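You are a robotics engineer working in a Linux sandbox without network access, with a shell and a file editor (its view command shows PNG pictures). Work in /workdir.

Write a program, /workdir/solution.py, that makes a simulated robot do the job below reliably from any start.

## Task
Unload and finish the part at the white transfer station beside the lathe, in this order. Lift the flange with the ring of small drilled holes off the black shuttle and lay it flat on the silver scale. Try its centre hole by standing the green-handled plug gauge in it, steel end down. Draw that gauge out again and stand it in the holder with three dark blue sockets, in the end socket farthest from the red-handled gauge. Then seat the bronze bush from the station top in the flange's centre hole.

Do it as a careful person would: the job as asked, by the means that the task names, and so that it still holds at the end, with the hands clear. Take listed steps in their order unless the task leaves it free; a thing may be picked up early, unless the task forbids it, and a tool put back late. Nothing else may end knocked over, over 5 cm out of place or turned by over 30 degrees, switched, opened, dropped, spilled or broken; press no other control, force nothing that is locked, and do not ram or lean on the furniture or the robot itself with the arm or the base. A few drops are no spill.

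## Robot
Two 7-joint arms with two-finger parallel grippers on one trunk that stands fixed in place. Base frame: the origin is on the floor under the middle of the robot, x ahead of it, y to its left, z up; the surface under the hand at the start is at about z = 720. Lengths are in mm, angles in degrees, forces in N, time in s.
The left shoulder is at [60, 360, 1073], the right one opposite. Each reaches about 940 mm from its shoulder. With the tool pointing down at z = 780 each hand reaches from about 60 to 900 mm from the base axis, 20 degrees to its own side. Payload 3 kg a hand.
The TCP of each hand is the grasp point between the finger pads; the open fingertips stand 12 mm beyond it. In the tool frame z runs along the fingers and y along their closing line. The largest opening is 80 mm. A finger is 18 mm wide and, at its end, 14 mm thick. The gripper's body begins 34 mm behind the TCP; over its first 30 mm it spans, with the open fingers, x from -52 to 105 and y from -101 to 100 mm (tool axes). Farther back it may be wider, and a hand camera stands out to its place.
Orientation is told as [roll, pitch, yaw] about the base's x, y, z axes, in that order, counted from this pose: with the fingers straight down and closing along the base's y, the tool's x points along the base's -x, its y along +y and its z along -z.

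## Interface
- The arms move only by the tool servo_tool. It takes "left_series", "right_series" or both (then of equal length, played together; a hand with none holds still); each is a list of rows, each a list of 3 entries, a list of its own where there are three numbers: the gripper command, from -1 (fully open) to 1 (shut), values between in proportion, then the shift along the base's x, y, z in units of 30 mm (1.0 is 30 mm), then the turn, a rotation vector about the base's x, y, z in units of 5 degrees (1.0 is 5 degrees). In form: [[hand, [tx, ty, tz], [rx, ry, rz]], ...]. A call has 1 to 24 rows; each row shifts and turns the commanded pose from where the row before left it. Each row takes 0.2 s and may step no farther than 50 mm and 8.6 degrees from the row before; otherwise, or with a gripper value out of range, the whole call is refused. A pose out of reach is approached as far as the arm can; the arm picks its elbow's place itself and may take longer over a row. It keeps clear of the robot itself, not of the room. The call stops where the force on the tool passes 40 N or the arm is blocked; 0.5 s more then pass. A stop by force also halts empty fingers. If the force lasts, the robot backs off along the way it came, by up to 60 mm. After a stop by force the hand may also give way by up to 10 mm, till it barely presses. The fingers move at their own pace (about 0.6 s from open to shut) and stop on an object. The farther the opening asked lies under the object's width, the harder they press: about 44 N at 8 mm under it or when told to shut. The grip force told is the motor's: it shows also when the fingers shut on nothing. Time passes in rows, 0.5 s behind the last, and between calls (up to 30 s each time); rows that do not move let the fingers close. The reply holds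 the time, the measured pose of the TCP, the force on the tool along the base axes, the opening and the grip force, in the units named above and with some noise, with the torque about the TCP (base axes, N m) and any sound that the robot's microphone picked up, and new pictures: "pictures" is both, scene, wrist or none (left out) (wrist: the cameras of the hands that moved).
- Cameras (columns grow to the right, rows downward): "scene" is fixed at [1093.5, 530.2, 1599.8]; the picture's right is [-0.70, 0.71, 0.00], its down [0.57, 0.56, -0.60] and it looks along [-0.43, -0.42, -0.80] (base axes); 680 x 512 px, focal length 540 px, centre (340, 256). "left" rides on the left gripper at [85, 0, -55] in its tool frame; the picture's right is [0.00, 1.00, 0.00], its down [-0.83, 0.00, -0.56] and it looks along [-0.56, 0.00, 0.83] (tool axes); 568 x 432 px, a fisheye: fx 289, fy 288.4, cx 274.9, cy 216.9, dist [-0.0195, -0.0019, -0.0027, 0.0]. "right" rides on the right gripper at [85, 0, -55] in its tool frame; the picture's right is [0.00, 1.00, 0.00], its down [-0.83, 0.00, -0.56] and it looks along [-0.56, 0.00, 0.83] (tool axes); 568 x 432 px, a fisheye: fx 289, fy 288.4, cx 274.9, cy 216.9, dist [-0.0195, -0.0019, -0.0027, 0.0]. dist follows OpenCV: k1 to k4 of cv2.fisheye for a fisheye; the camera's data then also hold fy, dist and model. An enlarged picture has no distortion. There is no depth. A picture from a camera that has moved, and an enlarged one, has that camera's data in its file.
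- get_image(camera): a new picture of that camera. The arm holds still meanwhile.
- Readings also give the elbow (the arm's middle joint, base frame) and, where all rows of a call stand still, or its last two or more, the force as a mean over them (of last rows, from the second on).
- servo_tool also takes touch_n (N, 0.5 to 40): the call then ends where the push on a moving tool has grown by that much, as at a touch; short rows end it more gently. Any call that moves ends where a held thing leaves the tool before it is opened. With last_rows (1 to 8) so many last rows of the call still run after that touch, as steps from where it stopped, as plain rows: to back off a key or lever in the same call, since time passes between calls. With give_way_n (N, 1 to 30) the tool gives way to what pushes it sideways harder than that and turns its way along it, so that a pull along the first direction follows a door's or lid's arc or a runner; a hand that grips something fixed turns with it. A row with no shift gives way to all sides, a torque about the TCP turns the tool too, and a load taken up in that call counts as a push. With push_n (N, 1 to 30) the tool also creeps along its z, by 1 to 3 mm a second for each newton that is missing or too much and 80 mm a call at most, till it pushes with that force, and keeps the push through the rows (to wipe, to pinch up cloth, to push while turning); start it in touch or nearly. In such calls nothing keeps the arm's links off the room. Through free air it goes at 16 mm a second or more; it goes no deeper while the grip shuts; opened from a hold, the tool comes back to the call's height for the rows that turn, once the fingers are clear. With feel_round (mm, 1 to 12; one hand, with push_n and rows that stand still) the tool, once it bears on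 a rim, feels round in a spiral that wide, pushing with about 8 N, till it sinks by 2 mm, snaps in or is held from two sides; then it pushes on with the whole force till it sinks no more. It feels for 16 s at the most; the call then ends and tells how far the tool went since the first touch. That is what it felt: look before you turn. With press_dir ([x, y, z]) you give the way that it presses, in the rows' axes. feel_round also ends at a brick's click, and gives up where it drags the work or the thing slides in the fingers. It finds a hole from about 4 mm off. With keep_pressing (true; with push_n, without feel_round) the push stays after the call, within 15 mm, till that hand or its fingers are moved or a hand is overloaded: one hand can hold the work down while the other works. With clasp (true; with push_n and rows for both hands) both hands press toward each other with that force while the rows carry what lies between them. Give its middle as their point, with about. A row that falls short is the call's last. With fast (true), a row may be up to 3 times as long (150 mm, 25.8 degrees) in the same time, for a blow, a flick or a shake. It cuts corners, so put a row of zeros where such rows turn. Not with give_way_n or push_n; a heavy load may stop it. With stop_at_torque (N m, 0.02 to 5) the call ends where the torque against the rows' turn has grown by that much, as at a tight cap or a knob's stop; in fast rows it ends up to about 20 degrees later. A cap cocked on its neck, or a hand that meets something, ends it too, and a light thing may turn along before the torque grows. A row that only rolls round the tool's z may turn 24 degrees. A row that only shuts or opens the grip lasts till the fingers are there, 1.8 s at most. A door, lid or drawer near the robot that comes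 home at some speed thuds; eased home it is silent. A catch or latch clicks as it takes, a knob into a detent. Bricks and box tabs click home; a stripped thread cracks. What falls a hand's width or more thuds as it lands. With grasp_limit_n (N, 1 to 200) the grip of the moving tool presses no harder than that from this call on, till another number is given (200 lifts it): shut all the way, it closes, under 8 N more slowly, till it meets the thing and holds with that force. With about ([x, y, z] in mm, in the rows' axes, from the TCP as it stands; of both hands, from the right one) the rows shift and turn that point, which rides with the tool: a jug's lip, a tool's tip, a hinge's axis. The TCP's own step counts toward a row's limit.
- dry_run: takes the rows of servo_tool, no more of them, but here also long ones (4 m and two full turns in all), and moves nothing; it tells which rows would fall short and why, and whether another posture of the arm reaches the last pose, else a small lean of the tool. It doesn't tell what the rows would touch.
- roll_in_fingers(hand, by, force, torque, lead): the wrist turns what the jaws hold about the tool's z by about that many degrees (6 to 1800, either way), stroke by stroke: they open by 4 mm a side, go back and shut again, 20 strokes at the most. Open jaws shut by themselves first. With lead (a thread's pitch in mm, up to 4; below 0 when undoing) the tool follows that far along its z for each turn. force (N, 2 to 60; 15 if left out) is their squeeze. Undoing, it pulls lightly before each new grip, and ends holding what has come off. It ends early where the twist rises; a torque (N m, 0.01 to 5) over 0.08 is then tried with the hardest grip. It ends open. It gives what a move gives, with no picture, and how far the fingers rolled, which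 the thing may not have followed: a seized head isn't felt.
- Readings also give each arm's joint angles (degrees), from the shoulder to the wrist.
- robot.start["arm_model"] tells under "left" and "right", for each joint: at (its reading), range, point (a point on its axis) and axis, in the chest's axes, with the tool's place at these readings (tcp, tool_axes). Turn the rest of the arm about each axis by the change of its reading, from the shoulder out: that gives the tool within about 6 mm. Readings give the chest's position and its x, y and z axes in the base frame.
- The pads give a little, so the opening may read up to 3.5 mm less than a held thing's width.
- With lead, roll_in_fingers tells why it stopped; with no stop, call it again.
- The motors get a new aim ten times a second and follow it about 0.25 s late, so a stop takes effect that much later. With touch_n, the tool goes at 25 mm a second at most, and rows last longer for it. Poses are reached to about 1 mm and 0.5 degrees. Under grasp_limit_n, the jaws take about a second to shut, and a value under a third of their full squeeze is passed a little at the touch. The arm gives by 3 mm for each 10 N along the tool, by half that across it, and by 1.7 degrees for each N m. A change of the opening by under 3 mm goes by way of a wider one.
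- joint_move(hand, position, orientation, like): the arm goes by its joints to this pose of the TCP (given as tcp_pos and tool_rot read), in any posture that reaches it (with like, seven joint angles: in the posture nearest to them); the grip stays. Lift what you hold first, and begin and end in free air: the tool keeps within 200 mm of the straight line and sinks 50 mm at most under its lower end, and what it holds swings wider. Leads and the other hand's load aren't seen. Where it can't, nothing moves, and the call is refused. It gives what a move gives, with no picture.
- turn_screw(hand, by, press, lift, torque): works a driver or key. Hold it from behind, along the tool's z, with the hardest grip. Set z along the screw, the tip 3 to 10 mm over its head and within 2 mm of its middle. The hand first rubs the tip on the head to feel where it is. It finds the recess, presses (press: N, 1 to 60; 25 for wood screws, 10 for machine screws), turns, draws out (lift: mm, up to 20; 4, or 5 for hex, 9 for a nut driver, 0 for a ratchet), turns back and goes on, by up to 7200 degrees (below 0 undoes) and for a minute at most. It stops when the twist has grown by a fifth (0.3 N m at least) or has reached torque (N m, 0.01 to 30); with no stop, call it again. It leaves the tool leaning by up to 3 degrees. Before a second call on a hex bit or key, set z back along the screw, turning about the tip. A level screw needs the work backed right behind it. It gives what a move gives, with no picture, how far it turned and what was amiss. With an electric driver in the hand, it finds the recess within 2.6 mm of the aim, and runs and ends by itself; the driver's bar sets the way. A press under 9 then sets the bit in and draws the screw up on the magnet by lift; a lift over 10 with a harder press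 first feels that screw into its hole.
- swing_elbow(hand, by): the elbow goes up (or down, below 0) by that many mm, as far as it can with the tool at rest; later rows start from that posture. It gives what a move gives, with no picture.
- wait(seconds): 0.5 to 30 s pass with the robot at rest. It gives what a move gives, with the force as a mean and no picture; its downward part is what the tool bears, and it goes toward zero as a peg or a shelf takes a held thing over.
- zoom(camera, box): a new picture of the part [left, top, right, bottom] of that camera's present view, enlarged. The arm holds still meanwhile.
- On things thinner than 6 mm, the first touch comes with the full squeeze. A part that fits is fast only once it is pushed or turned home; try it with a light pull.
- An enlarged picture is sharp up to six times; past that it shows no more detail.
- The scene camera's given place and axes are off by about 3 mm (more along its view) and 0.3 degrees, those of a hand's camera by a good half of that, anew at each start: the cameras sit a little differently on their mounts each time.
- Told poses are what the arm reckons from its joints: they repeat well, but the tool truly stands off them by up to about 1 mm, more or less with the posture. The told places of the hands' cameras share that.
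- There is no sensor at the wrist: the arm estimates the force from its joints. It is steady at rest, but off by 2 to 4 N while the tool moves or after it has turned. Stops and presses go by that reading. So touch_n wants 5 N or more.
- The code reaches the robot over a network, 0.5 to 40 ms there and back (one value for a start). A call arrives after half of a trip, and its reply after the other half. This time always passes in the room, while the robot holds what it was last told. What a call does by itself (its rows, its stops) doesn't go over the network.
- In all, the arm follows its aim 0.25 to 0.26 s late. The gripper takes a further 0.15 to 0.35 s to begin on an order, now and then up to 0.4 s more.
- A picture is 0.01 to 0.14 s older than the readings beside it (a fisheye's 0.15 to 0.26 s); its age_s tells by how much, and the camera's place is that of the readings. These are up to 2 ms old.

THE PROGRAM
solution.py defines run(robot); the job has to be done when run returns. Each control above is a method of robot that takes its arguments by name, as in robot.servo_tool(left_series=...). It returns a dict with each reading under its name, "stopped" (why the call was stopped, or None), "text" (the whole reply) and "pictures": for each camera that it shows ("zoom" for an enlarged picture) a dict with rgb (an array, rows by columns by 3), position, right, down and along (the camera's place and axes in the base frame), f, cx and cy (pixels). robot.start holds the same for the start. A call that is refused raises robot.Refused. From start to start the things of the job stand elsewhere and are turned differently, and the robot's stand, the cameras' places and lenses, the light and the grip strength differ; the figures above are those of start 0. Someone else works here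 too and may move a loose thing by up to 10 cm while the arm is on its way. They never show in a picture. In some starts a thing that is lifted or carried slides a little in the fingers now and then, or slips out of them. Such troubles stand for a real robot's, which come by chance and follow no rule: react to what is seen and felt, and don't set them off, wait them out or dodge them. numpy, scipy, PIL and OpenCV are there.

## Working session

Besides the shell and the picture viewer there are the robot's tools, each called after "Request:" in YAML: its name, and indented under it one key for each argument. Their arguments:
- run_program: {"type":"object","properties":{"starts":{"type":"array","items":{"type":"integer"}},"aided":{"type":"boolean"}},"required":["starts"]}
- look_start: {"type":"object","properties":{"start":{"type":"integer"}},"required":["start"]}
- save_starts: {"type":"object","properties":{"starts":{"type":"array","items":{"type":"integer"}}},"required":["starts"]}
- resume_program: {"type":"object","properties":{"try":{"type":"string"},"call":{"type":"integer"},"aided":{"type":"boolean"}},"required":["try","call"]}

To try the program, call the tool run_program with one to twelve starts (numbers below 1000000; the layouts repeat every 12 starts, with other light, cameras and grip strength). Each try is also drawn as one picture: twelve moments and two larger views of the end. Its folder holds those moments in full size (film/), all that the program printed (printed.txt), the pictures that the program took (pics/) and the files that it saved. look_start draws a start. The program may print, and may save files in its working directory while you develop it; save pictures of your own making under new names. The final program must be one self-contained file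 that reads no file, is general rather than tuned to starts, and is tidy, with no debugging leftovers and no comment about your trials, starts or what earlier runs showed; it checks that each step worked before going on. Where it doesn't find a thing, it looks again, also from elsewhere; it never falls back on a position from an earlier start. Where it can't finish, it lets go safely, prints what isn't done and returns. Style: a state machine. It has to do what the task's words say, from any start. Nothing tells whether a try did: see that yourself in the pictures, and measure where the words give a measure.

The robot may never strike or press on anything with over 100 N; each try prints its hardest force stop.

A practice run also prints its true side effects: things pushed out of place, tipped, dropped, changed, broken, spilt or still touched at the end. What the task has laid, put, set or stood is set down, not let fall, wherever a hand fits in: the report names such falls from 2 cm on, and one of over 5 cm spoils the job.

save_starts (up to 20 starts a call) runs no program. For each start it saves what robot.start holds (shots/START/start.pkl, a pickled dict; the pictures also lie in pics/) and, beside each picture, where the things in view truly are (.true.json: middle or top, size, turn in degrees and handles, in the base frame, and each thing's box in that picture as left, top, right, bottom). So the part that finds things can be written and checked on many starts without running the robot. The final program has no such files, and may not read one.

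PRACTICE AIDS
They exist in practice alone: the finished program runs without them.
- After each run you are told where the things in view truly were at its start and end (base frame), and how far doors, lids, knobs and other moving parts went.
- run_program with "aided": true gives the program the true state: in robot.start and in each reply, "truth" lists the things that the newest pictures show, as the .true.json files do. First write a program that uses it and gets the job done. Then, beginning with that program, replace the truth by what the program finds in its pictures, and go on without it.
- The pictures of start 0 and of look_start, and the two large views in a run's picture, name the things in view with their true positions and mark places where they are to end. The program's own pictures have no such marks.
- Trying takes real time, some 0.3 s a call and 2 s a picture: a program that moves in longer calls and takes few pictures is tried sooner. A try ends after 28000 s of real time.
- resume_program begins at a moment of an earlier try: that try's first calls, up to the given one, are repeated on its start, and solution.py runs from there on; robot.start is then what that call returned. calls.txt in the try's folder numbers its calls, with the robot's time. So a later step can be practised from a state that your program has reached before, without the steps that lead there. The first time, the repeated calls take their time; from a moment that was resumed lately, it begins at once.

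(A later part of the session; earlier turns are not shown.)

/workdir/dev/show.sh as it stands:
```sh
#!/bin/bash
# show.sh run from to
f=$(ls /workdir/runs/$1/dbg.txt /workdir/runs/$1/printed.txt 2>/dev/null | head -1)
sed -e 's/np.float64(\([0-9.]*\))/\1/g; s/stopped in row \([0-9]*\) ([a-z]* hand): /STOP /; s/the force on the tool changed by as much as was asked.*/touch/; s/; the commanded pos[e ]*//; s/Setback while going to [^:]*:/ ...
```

Request:
run_program:
  starts: [66,72,73,74,75,76,77,79,80,81,82,83]
  aided: true

```text
start 66: the program ran to its end; ended at 353 s after 216 calls; force stops 0; side effects: none; picture: runs/041_start66/film.png
truly, at the start (base frame, mm): drilled flange middle [771.0, 346.0, 798.0], turned -45.0 degrees; parts scale middle [882.0, 168.0, 729.0], turned 126.0 degrees; green plug gauge middle [407.0, 35.0, 777.0], turned -46.0 degrees; drilled flange bore top [774.0, 343.0, 783.0], turned 11.0 degrees; left gauge socket top [457.0, -19.0, 728.0], turned -45.0 degrees; bronze bush middle [658.0, -46.0, 734.0], turned 33.0 degrees; red plug gauge middle [540.0, -101.0, 785.0], turned -45.0 degrees; gauge holder middle [498.0, -60.0, 736.0], turned -45.0 degrees; socket middle [285.0, 125.0, 734.0], turned -45.0 degrees
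truly, at the end (base frame, mm): drilled flange middle [885.0, 163.0, 754.0], turned 80.0 degrees; parts scale middle [882.0, 168.0, 729.0], turned 126.0 degrees; green plug gauge middle [458.0, -18.0, 785.0], turned -135.0 degrees; drilled flange bore top [885.0, 163.0, 738.0], turned 135.0 degrees; left gauge socket top [457.0, -19.0, 728.0], turned -45.0 degrees; bronze bush middle [885.0, 163.0, 753.0], turned 97.0 degrees; shuttle middle [771.0, 347.0, 757.0], slid to 0.0 (shut 0.0, open 340.0)
truly, parts that move: shuttle slides from 0 (shut) to 340 (open) mm: 0 at the start, 0 to 0 on the way, 0 at the end; parts scale tare button slides from 0 (shut) to 2 (open) mm: -0 at the start, -0 to -0 on the way, -0 at the end; shuttle valve turns from -40 (shut) to 40 (open) degrees: -40 at the start, -40 to -40 on the way, -40 at the end; station air cock turns from 0 (shut) to 90 (open) degrees: 90 at the start, 90 to 90 on the way, 90 at the end
cpu 47 {} ['The job is done.']

start 72: the program ran to its end; ended at 468 s after 215 calls; force stops 0; side effects: none; picture: runs/041_start72/film.png
truly, at the start (base frame, mm): drilled flange middle [806.0, 382.0, 798.0], turned -45.0 degrees; parts scale middle [904.0, 144.0, 729.0], turned -105.0 degrees; green plug gauge middle [605.0, -26.0, 777.0], turned 162.0 degrees; drilled flange bore top [809.0, 379.0, 783.0], turned 11.0 degrees; left gauge socket top [515.0, -51.0, 728.0], turned -45.0 degrees; bronze bush middle [744.0, -181.0, 734.0], turned 104.0 degrees; red plug gauge middle [597.0, -133.0, 785.0], turned -46.0 degrees; gauge holder middle [556.0, -92.0, 736.0], turned -45.0 degrees; socket middle [345.0, 91.0, 734.0], turned -45.0 degrees
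truly, at the end (base frame, mm): drilled flange middle [884.0, 152.0, 754.0], turned 77.0 degrees; parts scale middle [904.0, 144.0, 729.0], turned -105.0 degrees; green plug gauge middle [787.0, 56.0, 733.0], turned -99.0 degrees; drilled flange bore top [884.0, 152.0, 738.0], turned 132.0 degrees; left gauge socket top [515.0, -51.0, 728.0], turned -45.0 degrees; bronze bush middle [744.0, -181.0, 734.0], turned 104.0 degrees; shuttle middle [806.0, 382.0, 757.0], slid to 0.0 (shut 0.0, open 340.0)
truly, parts that move: parts scale tare button slides from 0 (shut) to 2 (open) mm: -0 at the start, -0 to -0 on the way, -0 at the end; shuttle slides from 0 (shut) to 340 (open) mm: 0 at the start, 0 to 0 on the way, 0 at the end; shuttle valve turns from -40 (shut) to 40 (open) degrees: -40 at the start, -40 to -40 on the way, -40 at the end; station air cock turns from 0 (shut) to 90 (open) degrees: 90 at the start, 90 to 90 on the way, 90 at the end
cpu 135 {'the flange is not in the fingers.': 1, 'the green gauge is not in the fingers.': 2, 'the green gauge is not where it was seen.': 13} ['Not done: stand the green gauge in the f']

start 73: the program ran to its end; ended at 340 s after 214 calls; force stops 0; side effects: none; picture: runs/041_start73/film.png
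truly, at the start (base frame, mm): drilled flange middle [840.0, 149.0, 798.0], turned -90.0 degrees; parts scale middle [783.0, -131.0, 729.0], turned -16.0 degrees; green plug gauge middle [324.0, 179.0, 777.0], turned 142.0 degrees; drilled flange bore top [840.0, 145.0, 783.0], turned -34.0 degrees; left gauge socket top [360.0, 95.0, 728.0], turned -90.0 degrees; bronze bush middle [437.0, -7.0, 734.0], turned 111.0 degrees; red plug gauge middle [360.0, -22.0, 785.0], turned -90.0 degrees; socket middle [340.0, 318.0, 734.0], turned -90.0 degrees; gauge holder middle [360.0, 37.0, 736.0], turned -90.0 degrees; shuttle middle [840.0, 150.0, 757.0], slid to 0.0 (shut 0.0, open 340.0); parts scale tare button middle [813.0, -229.0, 739.0], slid to -0.0 (shut 0.0, open 2.0)
truly, at the end (base frame, mm): drilled flange middle [776.0, -134.0, 754.0], turned -122.0 degrees; parts scale middle [783.0, -131.0, 729.0], turned -16.0 degrees; green plug gauge middle [359.0, 94.0, 785.0], turned 140.0 degrees; drilled flange bore top [776.0, -134.0, 738.0], turned -67.0 degrees; left gauge socket top [360.0, 95.0, 728.0], turned -90.0 degrees; bronze bush middle [776.0, -134.0, 753.0], turned -4.0 degrees
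truly, parts that move: shuttle slides from 0 (shut) to 340 (open) mm: 0 at the start, 0 to 0 on the way, 0 at the end; parts scale tare button slides from 0 (shut) to 2 (open) mm: -0 at the start, -0 to -0 on the way, -0 at the end; shuttle valve turns from -40 (shut) to 40 (open) degrees: -40 at the start, -40 to -40 on the way, -40 at the end; station air cock turns from 0 (shut) to 90 (open) degrees: 90 at the start, 90 to 90 on the way, 90 at the end
cpu 41 {} ['The job is done.']

start 74: the program ran to its end; ended at 676 s after 399 calls; force stops 0; side effects: none; picture: runs/041_start74/film.png
truly, at the start (base frame, mm): drilled flange middle [840.0, 49.0, 798.0], turned -90.0 degrees; parts scale middle [797.0, -194.0, 729.0], turned -5.0 degrees; green plug gauge middle [381.0, 72.0, 777.0], turned -24.0 degrees; drilled flange bore top [840.0, 45.0, 783.0], turned -34.0 degrees; left gauge socket top [360.0, -25.0, 728.0], turned -90.0 degrees; bronze bush middle [435.0, -110.0, 734.0], turned 123.0 degrees; socket middle [340.0, 198.0, 734.0], turned -90.0 degrees; shuttle middle [840.0, 50.0, 757.0], slid to 0.0 (shut 0.0, open 340.0)
truly, at the end (base frame, mm): drilled flange middle [787.0, -196.0, 754.0], turned -82.0 degrees; parts scale middle [797.0, -194.0, 729.0], turned -5.0 degrees; green plug gauge middle [361.0, -25.0, 785.0], turned -131.0 degrees; drilled flange bore top [787.0, -196.0, 738.0], turned -27.0 degrees; left gauge socket top [360.0, -25.0, 728.0], turned -90.0 degrees; bronze bush middle [787.0, -196.0, 753.0], turned 34.0 degrees
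truly, parts that move: shuttle slides from 0 (shut) to 340 (open) mm: 0 at the start, 0 to 0 on the way, 0 at the end; parts scale tare button slides from 0 (shut) to 2 (open) mm: -0 at the start, -0 to -0 on the way, -0 at the end; shuttle valve turns from -40 (shut) to 40 (open) degrees: -40 at the start, -40 to -40 on the way, -40 at the end; station air cock turns from 0 (shut) to 90 (open) degrees: 90 at the start, 90 to 90 on the way, 90 at the end
cpu 95 {'a finger landed on the flange.': 2, 'the green gauge is not in the fingers.': 6} ['The job is done.']

start 75: the program ran to its end; ended at 424 s after 244 calls; force stops 0; side effects: none; picture: runs/041_start75/film.png
truly, at the start (base frame, mm): drilled flange middle [771.0, 346.0, 798.0], turned -45.0 degrees; parts scale middle [875.0, 97.0, 729.0], turned 8.0 degrees; green plug gauge middle [356.0, 23.0, 777.0], turned 120.0 degrees; drilled flange bore top [774.0, 343.0, 783.0], turned 11.0 degrees; left gauge socket top [480.0, -86.0, 728.0], turned -45.0 degrees; bronze bush middle [733.0, -176.0, 734.0], turned -73.0 degrees; red plug gauge middle [562.0, -168.0, 785.0], turned -46.0 degrees; gauge holder middle [521.0, -127.0, 736.0], turned -45.0 degrees
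truly, at the end (base frame, mm): drilled flange middle [859.0, 106.0, 754.0], turned 76.0 degrees; parts scale middle [875.0, 97.0, 729.0], turned 8.0 degrees; green plug gauge middle [480.0, -85.0, 785.0], turned 25.0 degrees; drilled flange bore top [859.0, 106.0, 738.0], turned 131.0 degrees; left gauge socket top [480.0, -86.0, 728.0], turned -45.0 degrees; bronze bush middle [859.0, 106.0, 753.0], turned -115.0 degrees; shuttle middle [770.0, 347.0, 757.0], slid to 0.2 (shut 0.0, open 340.0)
truly, parts that move: shuttle slides from 0 (shut) to 340 (open) mm: 0 at the start, 0 to 0.2 on the way, 0.2 at the end; parts scale tare button slides from 0 (shut) to 2 (open) mm: -0 at the start, -0 to -0 on the way, -0 at the end; station air cock turns from 0 (shut) to 90 (open) degrees: 90 at the start, 90 to 90 on the way, 90 at the end; shuttle valve turns from -40 (shut) to 40 (open) degrees: -40 at the start, -40 to -40 on the way, -40 at the end
cpu 62 {'the flange is not in the fingers.': 1, 'the bush or something near it is not where it was seen.': 1} ['The job is done.']

start 76: the program ran to its end; ended at 277 s after 185 calls; force stops 0; side effects: none; picture: runs/041_start76/film.png
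truly, at the start (base frame, mm): drilled flange middle [790.0, -301.0, 798.0], turned -90.0 degrees; parts scale middle [628.0, -551.0, 729.0], turned 62.0 degrees; green plug gauge middle [335.0, -220.0, 777.0], turned 151.0 degrees; drilled flange bore top [790.0, -305.0, 783.0], turned -34.0 degrees; left gauge socket top [310.0, -364.0, 728.0], turned -90.0 degrees; bronze bush middle [444.0, -407.0, 734.0], turned 84.0 degrees; red plug gauge middle [310.0, -481.0, 785.0], turned -90.0 degrees; gauge holder middle [310.0, -422.0, 736.0], turned -90.0 degrees
truly, at the end (base frame, mm): drilled flange middle [628.0, -553.0, 754.0], turned 82.0 degrees; parts scale middle [628.0, -551.0, 729.0], turned 62.0 degrees; green plug gauge middle [310.0, -363.0, 785.0], turned 158.0 degrees; drilled flange bore top [628.0, -553.0, 738.0], turned 137.0 degrees; left gauge socket top [310.0, -364.0, 728.0], turned -90.0 degrees; bronze bush middle [628.0, -553.0, 753.0], turned 84.0 degrees; parts scale tare button middle [730.0, -543.0, 739.0], slid to -0.0 (shut 0.0, open 2.0); red plug gauge middle [310.0, -481.0, 785.0], turned -90.0 degrees; gauge holder middle [310.0, -422.0, 736.0], turned -90.0 degrees
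truly, parts that move: parts scale tare button slides from 0 (shut) to 2 (open) mm: -0 at the start, -0 to -0 on the way, -0 at the end; shuttle slides from 0 (shut) to 340 (open) mm: 0 at the start, 0 to 0 on the way, 0 at the end; lathe emergency stop slides from 0 (shut) to 7 (open) mm: 0 at the start, 0 to 0 on the way, 0 at the end; station air cock turns from 0 (shut) to 90 (open) degrees: 90 at the start, 90 to 90 on the way, 90 at the end; shuttle valve turns from -40 (shut) to 40 (open) degrees: -40 at the start, -40 to -40 on the way, -40 at the end
cpu 34 {} ['The job is done.']

start 77: the program ran to its end; ended at 360 s after 223 calls; force stops 0; side effects: none; picture: runs/041_start77/film.png
truly, at the start (base frame, mm): drilled flange middle [790.0, -301.0, 798.0], turned -90.0 degrees; parts scale middle [790.0, -547.0, 729.0], turned -121.0 degrees; green plug gauge middle [375.0, -416.0, 777.0], turned -3.0 degrees; drilled flange bore top [790.0, -305.0, 783.0], turned -34.0 degrees; left gauge socket top [310.0, -375.0, 728.0], turned -90.0 degrees; bronze bush middle [303.0, -649.0, 734.0], turned 18.0 degrees; red plug gauge middle [310.0, -492.0, 785.0], turned -90.0 degrees; gauge holder middle [310.0, -433.0, 736.0], turned -90.0 degrees; parts scale tare button middle [688.0, -549.0, 739.0], slid to -0.0 (shut 0.0, open 2.0)
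truly, at the end (base frame, mm): drilled flange middle [705.0, -533.0, 754.0], turned -9.0 degrees; parts scale middle [701.0, -538.0, 729.0], turned -120.0 degrees; green plug gauge middle [310.0, -375.0, 785.0], turned -100.0 degrees; drilled flange bore top [705.0, -533.0, 738.0], turned 46.0 degrees; left gauge socket top [310.0, -375.0, 728.0], turned -90.0 degrees; bronze bush middle [705.0, -533.0, 753.0], turned 16.0 degrees; parts scale tare button middle [599.0, -543.0, 739.0], slid to -0.0 (shut 0.0, open 2.0); red plug gauge middle [310.0, -492.0, 785.0], turned -90.0 degrees; gauge holder middle [310.0, -433.0, 736.0], turned -90.0 degrees
truly, parts that move: parts scale tare button slides from 0 (shut) to 2 (open) mm: -0 at the start, -0 to -0 on the way, -0 at the end; shuttle slides from 0 (shut) to 340 (open) mm: 0 at the start, 0 to 0 on the way, 0 at the end; shuttle valve turns from -40 (shut) to 40 (open) degrees: -40 at the start, -40 to -40 on the way, -40 at the end; station air cock turns from 0 (shut) to 90 (open) degrees: 90 at the start, 90 to 90 on the way, 90 at the end
cpu 58 {'the scale is not where it was seen.': 1, 'the green gauge is not in the fingers.': 1} ['The job is done.']

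start 79: the program ran to its end; ended at 400 s after 250 calls; force stops 0; side effects: none; picture: runs/041_start79/film.png
truly, at the start (base frame, mm): drilled flange middle [771.0, 346.0, 798.0], turned -45.0 degrees; parts scale middle [928.0, 151.0, 729.0], turned 129.0 degrees; green plug gauge middle [324.0, 58.0, 777.0], turned -6.0 degrees; drilled flange bore top [774.0, 343.0, 783.0], turned 11.0 degrees; left gauge socket top [468.0, -29.0, 728.0], turned -45.0 degrees; bronze bush middle [395.0, 19.0, 734.0], turned -76.0 degrees; red plug gauge middle [551.0, -112.0, 785.0], turned -45.0 degrees; gauge holder middle [509.0, -70.0, 736.0], turned -45.0 degrees; socket middle [296.0, 115.0, 734.0], turned -45.0 degrees; shuttle middle [770.0, 347.0, 757.0], slid to 0.0 (shut 0.0, open 340.0)
truly, at the end (base frame, mm): drilled flange middle [877.0, 160.0, 754.0], turned 128.0 degrees; parts scale middle [928.0, 151.0, 729.0], turned 129.0 degrees; green plug gauge middle [467.0, -29.0, 785.0], turned -95.0 degrees; drilled flange bore top [877.0, 160.0, 738.0], turned -177.0 degrees; left gauge socket top [468.0, -29.0, 728.0], turned -45.0 degrees; bronze bush middle [877.0, 160.0, 753.0], turned -123.0 degrees; shuttle middle [770.0, 346.0, 757.0], slid to 0.8 (shut 0.0, open 340.0)
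truly, parts that move: shuttle slides from 0 (shut) to 340 (open) mm: 0 at the start, 0 to 1 on the way, 0.8 at the end; parts scale tare button slides from 0 (shut) to 2 (open) mm: -0 at the start, -0 to -0 on the way, -0 at the end; jog handwheel turns from 0 (shut) to 360 (open) degrees: 0 at the start, 0 to 0 on the way, 0 at the end; lathe emergency stop slides from 0 (shut) to 7 (open) mm: 0 at the start, 0 to 0 on the way, 0 at the end; station air cock turns from 0 (shut) to 90 (open) degrees: 90 at the start, 90 to 90 on the way, 90 at the end; shuttle valve turns from -40 (shut) to 40 (open) degrees: -40 at the start, -40 to -40 on the way, -40 at the end
cpu 54 {'the flange is not in the fingers.': 2, 'a finger landed on the flange.': 2} ['The job is done.']

start 80: the program ran to its end; ended at 302 s after 170 calls; force stops 0; side effects: none; picture: runs/041_start80/film.png
truly, at the start (base frame, mm): drilled flange middle [840.0, 149.0, 798.0], turned -90.0 degrees; parts scale middle [756.0, -110.0, 729.0], turned 156.0 degrees; green plug gauge middle [357.0, 176.0, 777.0], turned 44.0 degrees; drilled flange bore top [840.0, 145.0, 783.0], turned -34.0 degrees; left gauge socket top [360.0, 106.0, 728.0], turned -90.0 degrees; bronze bush middle [390.0, -195.0, 734.0], turned 70.0 degrees; socket middle [340.0, 329.0, 734.0], turned -90.0 degrees; parts scale tare button middle [741.0, -9.0, 739.0], slid to -0.0 (shut 0.0, open 2.0); red plug gauge middle [360.0, -12.0, 785.0], turned -90.0 degrees; shuttle middle [840.0, 150.0, 757.0], slid to 0.0 (shut 0.0, open 340.0)
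truly, at the end (base frame, mm): drilled flange middle [753.0, -113.0, 754.0], turned -121.0 degrees; parts scale middle [756.0, -110.0, 729.0], turned 156.0 degrees; green plug gauge middle [360.0, 107.0, 785.0], turned 62.0 degrees; drilled flange bore top [753.0, -113.0, 738.0], turned -66.0 degrees; left gauge socket top [360.0, 106.0, 728.0], turned -90.0 degrees; bronze bush middle [430.0, -158.0, 734.0], turned 73.0 degrees; red plug gauge middle [360.0, -12.0, 785.0], turned -90.0 degrees; gauge holder middle [360.0, 48.0, 736.0], turned -90.0 degrees; parts scale tare button middle [741.0, -9.0, 739.0], slid to -0.0 (shut 0.0, open 2.0)
truly, parts that move: parts scale tare button slides from 0 (shut) to 2 (open) mm: -0 at the start, -0 to -0 on the way, -0 at the end; shuttle slides from 0 (shut) to 340 (open) mm: 0 at the start, 0 to 0 on the way, 0 at the end; shuttle valve turns from -40 (shut) to 40 (open) degrees: -40 at the start, -40 to -40 on the way, -40 at the end; station air cock turns from 0 (shut) to 90 (open) degrees: 90 at the start, 90 to 90 on the way, 90 at the end
cpu 57 {'the bush or something near it is not where it was seen.': 1, 'the arm did not get through (it fell short).': 14} ['Not done: seat the bush in the flange.']

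start 81: the program ran to its end; ended at 285 s after 181 calls; force stops 0; side effects: none; picture: runs/041_start81/film.png
truly, at the start (base frame, mm): drilled flange middle [771.0, 346.0, 798.0], turned -45.0 degrees; parts scale middle [810.0, 101.0, 729.0], turned 108.0 degrees; green plug gauge middle [356.0, 100.0, 777.0], turned 7.0 degrees; drilled flange bore top [774.0, 343.0, 783.0], turned 11.0 degrees; left gauge socket top [468.0, -29.0, 728.0], turned -45.0 degrees; bronze bush middle [603.0, -47.0, 734.0], turned -150.0 degrees; red plug gauge middle [550.0, -112.0, 785.0], turned -45.0 degrees; gauge holder middle [509.0, -70.0, 736.0], turned -45.0 degrees; socket middle [296.0, 115.0, 734.0], turned -45.0 degrees; shuttle middle [771.0, 347.0, 757.0], slid to 0.0 (shut 0.0, open 340.0)
truly, at the end (base frame, mm): drilled flange middle [804.0, 98.0, 754.0], turned 20.0 degrees; parts scale middle [810.0, 101.0, 729.0], turned 108.0 degrees; green plug gauge middle [468.0, -30.0, 785.0], turned -95.0 degrees; drilled flange bore top [804.0, 98.0, 738.0], turned 75.0 degrees; left gauge socket top [468.0, -30.0, 728.0], turned -45.0 degrees; bronze bush middle [804.0, 98.0, 753.0], turned -95.0 degrees; shuttle middle [771.0, 347.0, 757.0], slid to 0.0 (shut 0.0, open 340.0)
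truly, parts that move: shuttle slides from 0 (shut) to 340 (open) mm: 0 at the start, 0 to 0 on the way, 0 at the end; parts scale tare button slides from 0 (shut) to 2 (open) mm: -0 at the start, -0 to -0 on the way, -0 at the end; jog handwheel turns from 0 (shut) to 360 (open) degrees: 0 at the start, 0 to 0 on the way, 0 at the end; lathe emergency stop slides from 0 (shut) to 7 (open) mm: 0 at the start, 0 to 0 on the way, 0 at the end; station air cock turns from 0 (shut) to 90 (open) degrees: 90 at the start, 90 to 90 on the way, 90 at the end; shuttle valve turns from -40 (shut) to 40 (open) degrees: -40 at the start, -40 to -40 on the way, -40 at the end
cpu 48 {} ['The job is done.']

start 82: the program ran to its end; ended at 313 s after 200 calls; force stops 0; side effects: none; picture: runs/041_start82/film.png
truly, at the start (base frame, mm): drilled flange middle [840.0, 149.0, 798.0], turned -90.0 degrees; parts scale middle [716.0, -42.0, 729.0], turned 69.0 degrees; green plug gauge middle [350.0, 192.0, 777.0], turned 29.0 degrees; drilled flange bore top [840.0, 145.0, 783.0], turned -34.0 degrees; left gauge socket top [328.0, 50.0, 728.0], turned -90.0 degrees; bronze bush middle [599.0, -205.0, 734.0], turned 24.0 degrees; socket middle [308.0, 270.0, 734.0], turned -90.0 degrees; shuttle middle [840.0, 150.0, 757.0], slid to 0.0 (shut 0.0, open 340.0); red plug gauge middle [328.0, -66.0, 785.0], turned -91.0 degrees; parts scale tare button middle [816.0, -22.0, 739.0], slid to -0.0 (shut 0.0, open 2.0)
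truly, at the end (base frame, mm): drilled flange middle [722.0, -48.0, 754.0], turned -140.0 degrees; parts scale middle [716.0, -42.0, 729.0], turned 69.0 degrees; green plug gauge middle [327.0, 49.0, 785.0], turned 48.0 degrees; drilled flange bore top [722.0, -48.0, 738.0], turned -85.0 degrees; left gauge socket top [328.0, 50.0, 728.0], turned -90.0 degrees; bronze bush middle [722.0, -48.0, 753.0], turned 3.0 degrees
truly, parts that move: shuttle slides from 0 (shut) to 340 (open) mm: 0 at the start, 0 to 0 on the way, 0 at the end; parts scale tare button slides from 0 (shut) to 2 (open) mm: -0 at the start, -0 to -0 on the way, -0 at the end; station air cock turns from 0 (shut) to 90 (open) degrees: 90 at the start, 90 to 90 on the way, 90 at the end; shuttle valve turns from -40 (shut) to 40 (open) degrees: -40 at the start, -40 to -40 on the way, -40 at the end
cpu 40 {} ['The job is done.']

start 83: the program ran to its end; ended at 685 s after 332 calls; force stops 0; side effects: none; picture: runs/041_start83/film.png
truly, at the start (base frame, mm): drilled flange middle [840.0, 149.0, 798.0], turned -90.0 degrees; parts scale middle [798.0, -116.0, 729.0], turned -76.0 degrees; green plug gauge middle [357.0, 186.0, 777.0], turned -169.0 degrees; drilled flange bore top [840.0, 145.0, 783.0], turned -34.0 degrees; left gauge socket top [360.0, 111.0, 728.0], turned -90.0 degrees; bronze bush middle [437.0, -166.0, 734.0], turned -159.0 degrees; socket middle [340.0, 335.0, 734.0], turned -90.0 degrees; parts scale tare button middle [727.0, -190.0, 739.0], slid to -0.0 (shut 0.0, open 2.0); red plug gauge middle [360.0, -7.0, 785.0], turned -90.0 degrees; gauge holder middle [360.0, 53.0, 736.0], turned -90.0 degrees
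truly, at the end (base frame, mm): drilled flange middle [822.0, -64.0, 754.0], turned -152.0 degrees; parts scale middle [821.0, -71.0, 729.0], turned -77.0 degrees; green plug gauge middle [359.0, 111.0, 785.0], turned 26.0 degrees; drilled flange bore top [822.0, -64.0, 738.0], turned -97.0 degrees; left gauge socket top [360.0, 111.0, 728.0], turned -90.0 degrees; bronze bush middle [786.0, 29.0, 737.0], turned -173.0 degrees
truly, parts that move: parts scale tare button slides from 0 (shut) to 2 (open) mm: -0 at the start, -0 to -0 on the way, -0 at the end; shuttle slides from 0 (shut) to 340 (open) mm: 0 at the start, 0 to 0 on the way, 0 at the end; shuttle valve turns from -40 (shut) to 40 (open) degrees: -40 at the start, -40 to -40 on the way, -40 at the end; station air cock turns from 0 (shut) to 90 (open) degrees: 90 at the start, 90 to 90 on the way, 90 at the end
cpu 217 {'the scale is not where it was seen.': 1, 'the green gauge is not in the fingers.': 1, 'the bush is not in the fingers.': 1, 'the bush or something near it is not where it was seen.': 2, 'no hand can take the bush there.': 11} ['Not done: seat the bush in the flange.']
```

```bash
cd /workdir/dev; W=160 bash show.sh 041_start72 | grep -n "not in the fingers" ; W=170 bash show.sh 041_start72 75 150 | grep -v "^== .*recover" | head -70
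```

```text
17:SETBACK the flange is not in the fingers.
56:SETBACK the G is not in the fingers.
77:SETBACK the G is not in the fingers.
 review #76: G [638.1 115.4 757.5] tilt 81.0 err [0.1 0.4 5.5] tt 72 g0.3
 inspect #77 G [640.1 113.9 751.7] tilt 72.2 err [2.1 -1.1 -0.3] tt 72 [0.67, 0.67, 0.63, 0.68, 0.62, 0.91]
== #77 t=140 cpu=27 grip [G -> flange] left at [598.8 131.6 810.6 0.3 -24.9 -201.3] w 44.2
 #80 left touch_n=10.0 [602.7 129.4 769.3 -0.1 -25. 157.5] F [2.1 -1.2 2. ] w 44.2 
== #81 t=149 cpu=27 swing_up [G -> flange] left at [602.8 129.3 769.5 -0. -25. -202.5] w 17.0
 #82 left grasp_limit_n=6.0 [602.9 129.3 769.6 0. -25. 157.5] F [1.4 0.9 1.4] w 17.6 
== #85 t=160 cpu=27 lift [G -> flange] left at [691.1 92.9 827.2 0.1 -25.1 -202.5] w 15.4
 hold #89 [-4.3 -0.7 104.1 -0.1 -33.3 0. ] G [692.3 92. 833.2] tilt 8.2 err [3.3 -2. 1.2] tt 9 [0.65, 0.84]
== #89 t=164 cpu=28 carry [G -> flange] left at [690.4 93.7 880. 0.1 -25.1 -202.6] w 15.4
 way left hold [-0.7 104.1 -33.3] pick [691, 93, 881, 0, -25, -202] put [716, 69, 824, 0, -33, -130] None 0 cost 16 of 1 (0.5s)
 hold #95 [-4.1 -0.9 104.1 -0.1 -33.3 0. ] G [692.8 91.2 844.5] tilt 8.2 err [3.8 -1.8 1.5] tt 9 [0.7, 0.73, 0.67]
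 way left hold [-0.9 104.1 -33.3] pick [691, 93, 892, 0, -25, -202] put [716, 69, 824, 0, -33, -130] None 0 cost 16 of 1 (0.5s)
 #96 left [690. 94.6 904. 0. -30.3 -158.6] F [1. 0.4 2.8] w 0.0 STOP the held thing left the toolis now the measured one 
SETBACK the G is not in the fingers.
== #97 t=178 cpu=35 locate [G -> flange] left at [690.5 94. 903. 0. -30.3 -158.6] w 44.0
 review #98: G [789.9 58.2 732.3] tilt 94.2 err [2.9 2.2 -0.7] tt 95 g1.5
 way cost inf of 0 (0.0s)
 way left hold [0. 16.7 70.8] pick [751, 70, 740, 0, 15, -198] put [667, 51, 740, 0, 15, -140] None 0 cost 354 of 14 (1.3s)
 way cost inf of 0 (0.0s)
 way left hold [0. 16.6 -70.5] pick [751, 68, 740, 0, -15, -19] put [686, 70, 740, 0, -15, -130] None 0 cost 353 of 15 (1.4s)
== #100 t=185 cpu=42 approach [G -> flange] left at [798.9 130. 973.7 -0.2 0.1 -98.7] w 44.0
 review #103: bush [744.1 -173.9 734.7] tilt 0.0 err [0.1 7.1 0.7] tt 0 g1.0
 review #103: now missing {'G'}
SETBACK the G is not where it was seen.
== #106 t=200 cpu=45 locate [G -> flange] left at [751.3 68.4 803.3 -0.1 -14.8 -18.9] w 44.0
 review #107: G [789.9 59.5 732.5] tilt 93.7 err [2.9 3.5 -0.5] tt 95 g1.5
 way cost inf of 0 (0.0s)
 way left hold [-5. 16.7 -71.3] pick [750, 68, 740, 0, -15, -19] put [682, 73, 740, 0, -15, -130] None 0 cost 349 of 16 (1.3s)
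 review #109: G [790. 56. 734.] tilt 90.2 err [3. -0. 1.] tt 95 g1.1
 way cost inf of 0 (0.0s)
 way left hold [0. 17. -74.8] pick [751, 67, 739, 0, -15, -16] put [685, 69, 740, 0, -11, -130] None 0 cost 355 of 19 (1.3s)
== #109 t=207 cpu=50 approach [G -> flange] left at [775.3 131.6 973.8 -0.1 0.1 -78.8] w 44.0
 review #111: bush [742.2 -174.1 734.7] tilt 0.0 err [-1.8 6.9 0.7] tt 0 g1.0
 review #111: now missing {'G'}
SETBACK the G is not where it was seen.
== #113 t=218 cpu=54 locate [G -> flange] left at [751.7 66.7 783.2 -0.3 -14.9 -16.1] w 44.0
 review #116: G [787.8 56.7 732.2] tilt 96.0 err [0.8 0.7 -0.8] tt 95 g1.1
 way cost inf of 0 (0.0s)
 way left hold [0. 16.5 -69. ] pick [750, 70, 741, 0, -15, -19] put [686, 70, 740, 0, -17, -130] None 0 cost 351 of 17 (1.5s)
 way cost inf of 0 (0.0s)
 way left hold [-0. 16.5 -68.4] pick [749, 70, 742, 0, -15, -19] put [686, 70, 740, 0, -18, -130] None 0 cost 350 of 18 (1.4s)
== #118 t=229 cpu=61 approach [G -> flange] left at [720.3 75.6 974. -0.3 0.1 -15.9] w 44.0
 review #120: now missing {'G'}
SETBACK the G is not where it was seen.
== #123 t=244 cpu=64 locate [G -> flange] left at [748.8 70. 825.8 -0.3 -14.9 -18.5] w 44.0
 review #124: G [790.9 61. 734.3] tilt 93.5 err [3.9 5. 1.3] tt 95 g1.5
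 way cost inf of 0 (0.0s)
 way left hold [-5. 16.7 -71.5] pick [751, 68, 741, 0, -15, -17] put [682, 73, 740, 0, -14, -130] None 0 cost 345 of 17 (1.2s)
 way cost inf of 0 (0.0s)
 way left hold [0. 16.6 -70. ] pick [749, 69, 742, 0, -15, -19] put [686, 70, 740, 0, -16, -130] None 0 cost 351 of 18 (1.3s)
== #127 t=254 cpu=70 approach [G -> flange] left at [736.6 14. 972.9 -0.1 0. 41.4] w 44.0
 review #130: now missing {'G'}
SETBACK the G is not where it was seen.
== #133 t=271 cpu=74 locate [G -> flange] left at [749.2 68.4 824.9 -0.4 -14.8 -18.9] w 44.0
 review #134: G [789.4 62.3 735.1] tilt 93.9 err [2.4 6.3 2.1] tt 95 g1.5
 way cost inf of 0 (0.0s)
 way left hold [-5. 16.7 -71.1] pick [749, 70, 742, 0, -15, -18] put [682, 73, 740, 0, -15, -130] None 0 cost 346 of 17 (1.3s)
 way cost inf of 0 (0.0s)
 way left hold [-5. 16.5 -68.1] pick [749, 67, 744, 0, -15, -21] put [682, 73, 740, 0, -18, -130] None 0 cost 346 of 17 (0.8s)
== #136 t=277 cpu=78 approach [G -> flange] left at [774.8 130.5 972.5 -0.3 -0.1 -79.1] w 44.0
 review #138: now missing {'G'}
SETBACK the G is not where it was seen.
== #141 t=290 cpu=81 locate [G -> flange] left at [749. 67. 825.5 -0.2 -14.9 -21.1] w 44.0
 review #142: G [790.3 60.7 734.3] tilt 95.5 err [3.3 4.7 1.3] tt 95 g1.5
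 way cost inf of 0 (0.0s)
 way left hold [-5. 16.6 -69.5] pick [751, 69, 743, 0, -15, -19] put [682, 73, 740, 0, -17, -130] None 0 cost 351 of 17 (0.7s)
 review #144: G [786.3 57.2 734.3] tilt 95.5 err [-0.7 1.2 1.3] tt 95 g1.1
 way cost inf of 0 (0.0s)
 way left hold [0. 16.6 -69.5] pick [748, 70, 743, 0, -15, -18] put [686, 70, 740, 0, -16, -130] None 0 cost 350 of 18 (0.9s)
== #144 t=295 cpu=84 approach [G -> flange] left at [723.1 85.6 971.9 -0.2 0.2 -21.2] w 44.0
```

```bash
cd /workdir/dev; grep -n "SETBACK\|Setback" ../runs/041_start80/dbg.txt | head -3; sed -e 's/  */ /g' ../runs/041_start80/dbg.txt | awk '/bush -> flange/{f=1} f' | head -42 | cut -c1-220
```

```text
108:Setback while going to seat the bush in the flange: the bush or something near it is not where it was seen.
127:Setback while going to seat the bush in the flange: the arm did not get through (it fell short).
132:Setback while going to seat the bush in the flange: the arm did not get through (it fell short).
== #121 t=200 cpu=38 locate [bush -> flange] right at [361.3 106.5 866.4 0.3 20.2 20.2] w 44.2
 way right hold [ 0. 17. 28.] pick [391, -194, 737, 0, 28, -50] put [753, -113, 756, 0, 28, -60] flange -1 cost 29 of 8 (0.1s)
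 route right [361, 107, 975, 0, 20, 20] [391, -194, 975, 0, 0, -50] room 17 (0.0s)
 way right hold [ 0. 17. 28.] pick [390, -195, 737, 0, 28, -50] put [753, -113, 756, 0, 28, -60] flange -1 cost 28 of 8 (0.2s)
== #124 t=207 cpu=39 approach [bush -> flange] right at [ 391. -194.7 974.8 0.1 0.2 -49.8] w 44.2
 route right [390, -195, 975, 0, 28, -50] [390, -195, 782, 0, 28, -50] room 22 (0.0s)
 TRUTH moved bronze bush [390.0, -195.0, 734.0] -> [453.0, -133.0, 734.0] tilt 0
 review #126: bush [ 453.1 -132.8 734. ] tilt 0.0 err [0.1 0.2 0. ] true tilt 0 g0.6
 inspect #127 bush [ 453.1 -132.9 734. ] tilt 0.0 err [0.1 0.1 0. ] true tilt 0 [0.98]
Setback while going to seat the bush in the flange: the bush or something near it is not where it was seen.
== #127 t=213 cpu=39 recover [bush -> flange] right at [ 390.5 -195.4 781.5 0. 28.3 -49.7] w 52.1
== #128 t=215 cpu=39 locate [bush -> flange] right at [ 390.5 -195.4 781.5 0. 28.3 -49.7] w 52.1
 way cost inf of 0 (0.0s)
 way right hold [ 0. 30. -35.] pick [453, -133, 750, 0, -35, 80] put [545, -11, 752, 0, -24, 200] None 0 cost 99 of 1 (0.8s)
 route right [390, -195, 975, 0, 28, -50] [453, -133, 975, 0, 0, -50] room 25 (0.0s)
 way cost inf of 0 (0.0s)
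 way right hold [ 0. 30. -35.] pick [453, -133, 750, 0, -35, 80] put [545, -11, 752, 0, -24, 200] None 0 cost 99 of 1 (1.0s)
== #131 t=222 cpu=42 approach [bush -> flange] right at [ 453.2 -133.6 974.9 -0.1 0.2 -49.7] w 52.1
 route right [482, -256, 1010, 5, -23, 58] [475, -159, 894, 0, -27, 85] [430, -138, 807, 1, -32, 72] [453, -133, 795, 0, -35, 80] room 9 (0.8s)
 inspect #139 bush [ 453. -133.6 734. ] tilt 0.0 err [ 0. -0.6 0. ] true tilt 0 [0.99]
== #139 t=241 cpu=43 grip [bush -> flange] right at [ 453.8 -132.2 794.8 -0.2 -34.9 80.4] w 52.1
 #142 right touch_n=10.0 [ 453.3 -133.3 749.8 -0.2 -34.9 80.4] F [ 0.3 1. -0.8] w 52.1 
 #143 right grasp_limit_n=8.0 [ 453.3 -133.3 749.9 -0.2 -34.9 80.4] F [ 0.7 0.8 -0.6] w 35.6 
== #143 t=249 cpu=43 lift [bush -> flange] right at [ 453.3 -133.3 749.9 -0.2 -34.9 80.4] w 35.6
 hold #147 [ 0.7 0.5 30. -0. -35. -0. ] bush [ 454.4 -133.7 788.3] tilt 0.2 err [ 0.4 -0.7 -0.7] true tilt 0 [0.81, 0.86]
== #147 t=254 cpu=43 carry [bush -> flange] right at [ 454. -132.9 804.3 -0.2 -34.9 80.4] w 35.6
 way right hold [ 0.5 30. -35. ] pick [453, -134, 805, 0, -35, 80] put [545, -11, 752, 0, -24, 200] None 0 cost 55 of 1 (0.9s)
 route right [566, -367, 898, 0, -31, 149] [601, -14, 813, -5, -30, 194] [545, -11, 807, 0, -24, 200] room 14 (0.6s)
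Setback while going to seat the bush in the flange: the arm did not get through (it fell short).
== #148 t=257 cpu=45 recover [bush -> flange] right at [ 466.5 -162.3 816.1 -0.7 -34.1 89.3] w 35.6
== #148 t=257 cpu=45 carry [bush -> flange] right at [ 466.5 -162.3 816.1 -0.7 -34.1 89.3] w 35.6
 way right hold [ 0.5 30. -35. ] pick [466, -162, 816, -1, -34, 89] put [545, -11, 752, 0, -24, 200] None 0 cost 55 of 1 (0.6s)
 route right [466, -162, 976, -1, -34, 89] [545, -11, 976, 0, -24, 200] [545, -11, 807, 0, -24, 200] room 20 (0.2s)
Setback while going to seat the bush in the flange: the arm did not get through (it fell short).
== #149 t=259 cpu=46 recover [bush -> flange] right at [ 465.7 -161.5 835.2 -0.8 -34.2 88.7] w 35.6
== #149 t=259 cpu=46 carry [bush -> flange] right at [ 465.7 -161.5 835.2 -0.8 -34.2 88.7] w 35.6
 way right hold [ 0.5 30. -35. ] pick [466, -162, 835, -1, -34, 89] put [545, -11, 752, 0, -24, 200] None 0 cost 55 of 1 (0.8s)
 route right [466, -162, 975, -1, -34, 89] [545, -11, 975, 0, -24, 200] [545, -11, 807, 0, -24, 200] room 20 (0.1s)
Setback while going to seat the bush in the flange: the arm did not get through (it fell short).
== #150 t=261 cpu=47 recover [bush -> flange] right at [ 463.8 -160.6 854.1 -1.5 -34.1 88.7] w 35.6
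== #150 t=261 cpu=47 carry [bush -> flange] right at [ 463.8 -160.6 854.1 -1.5 -34.1 88.7] w 35.6
 way right hold [ 0.5 30. -35. ] pick [464, -161, 854, -2, -34, 89] put [545, -11, 752, 0, -24, 200] None 0 cost 55 of 1 (0.9s)
```

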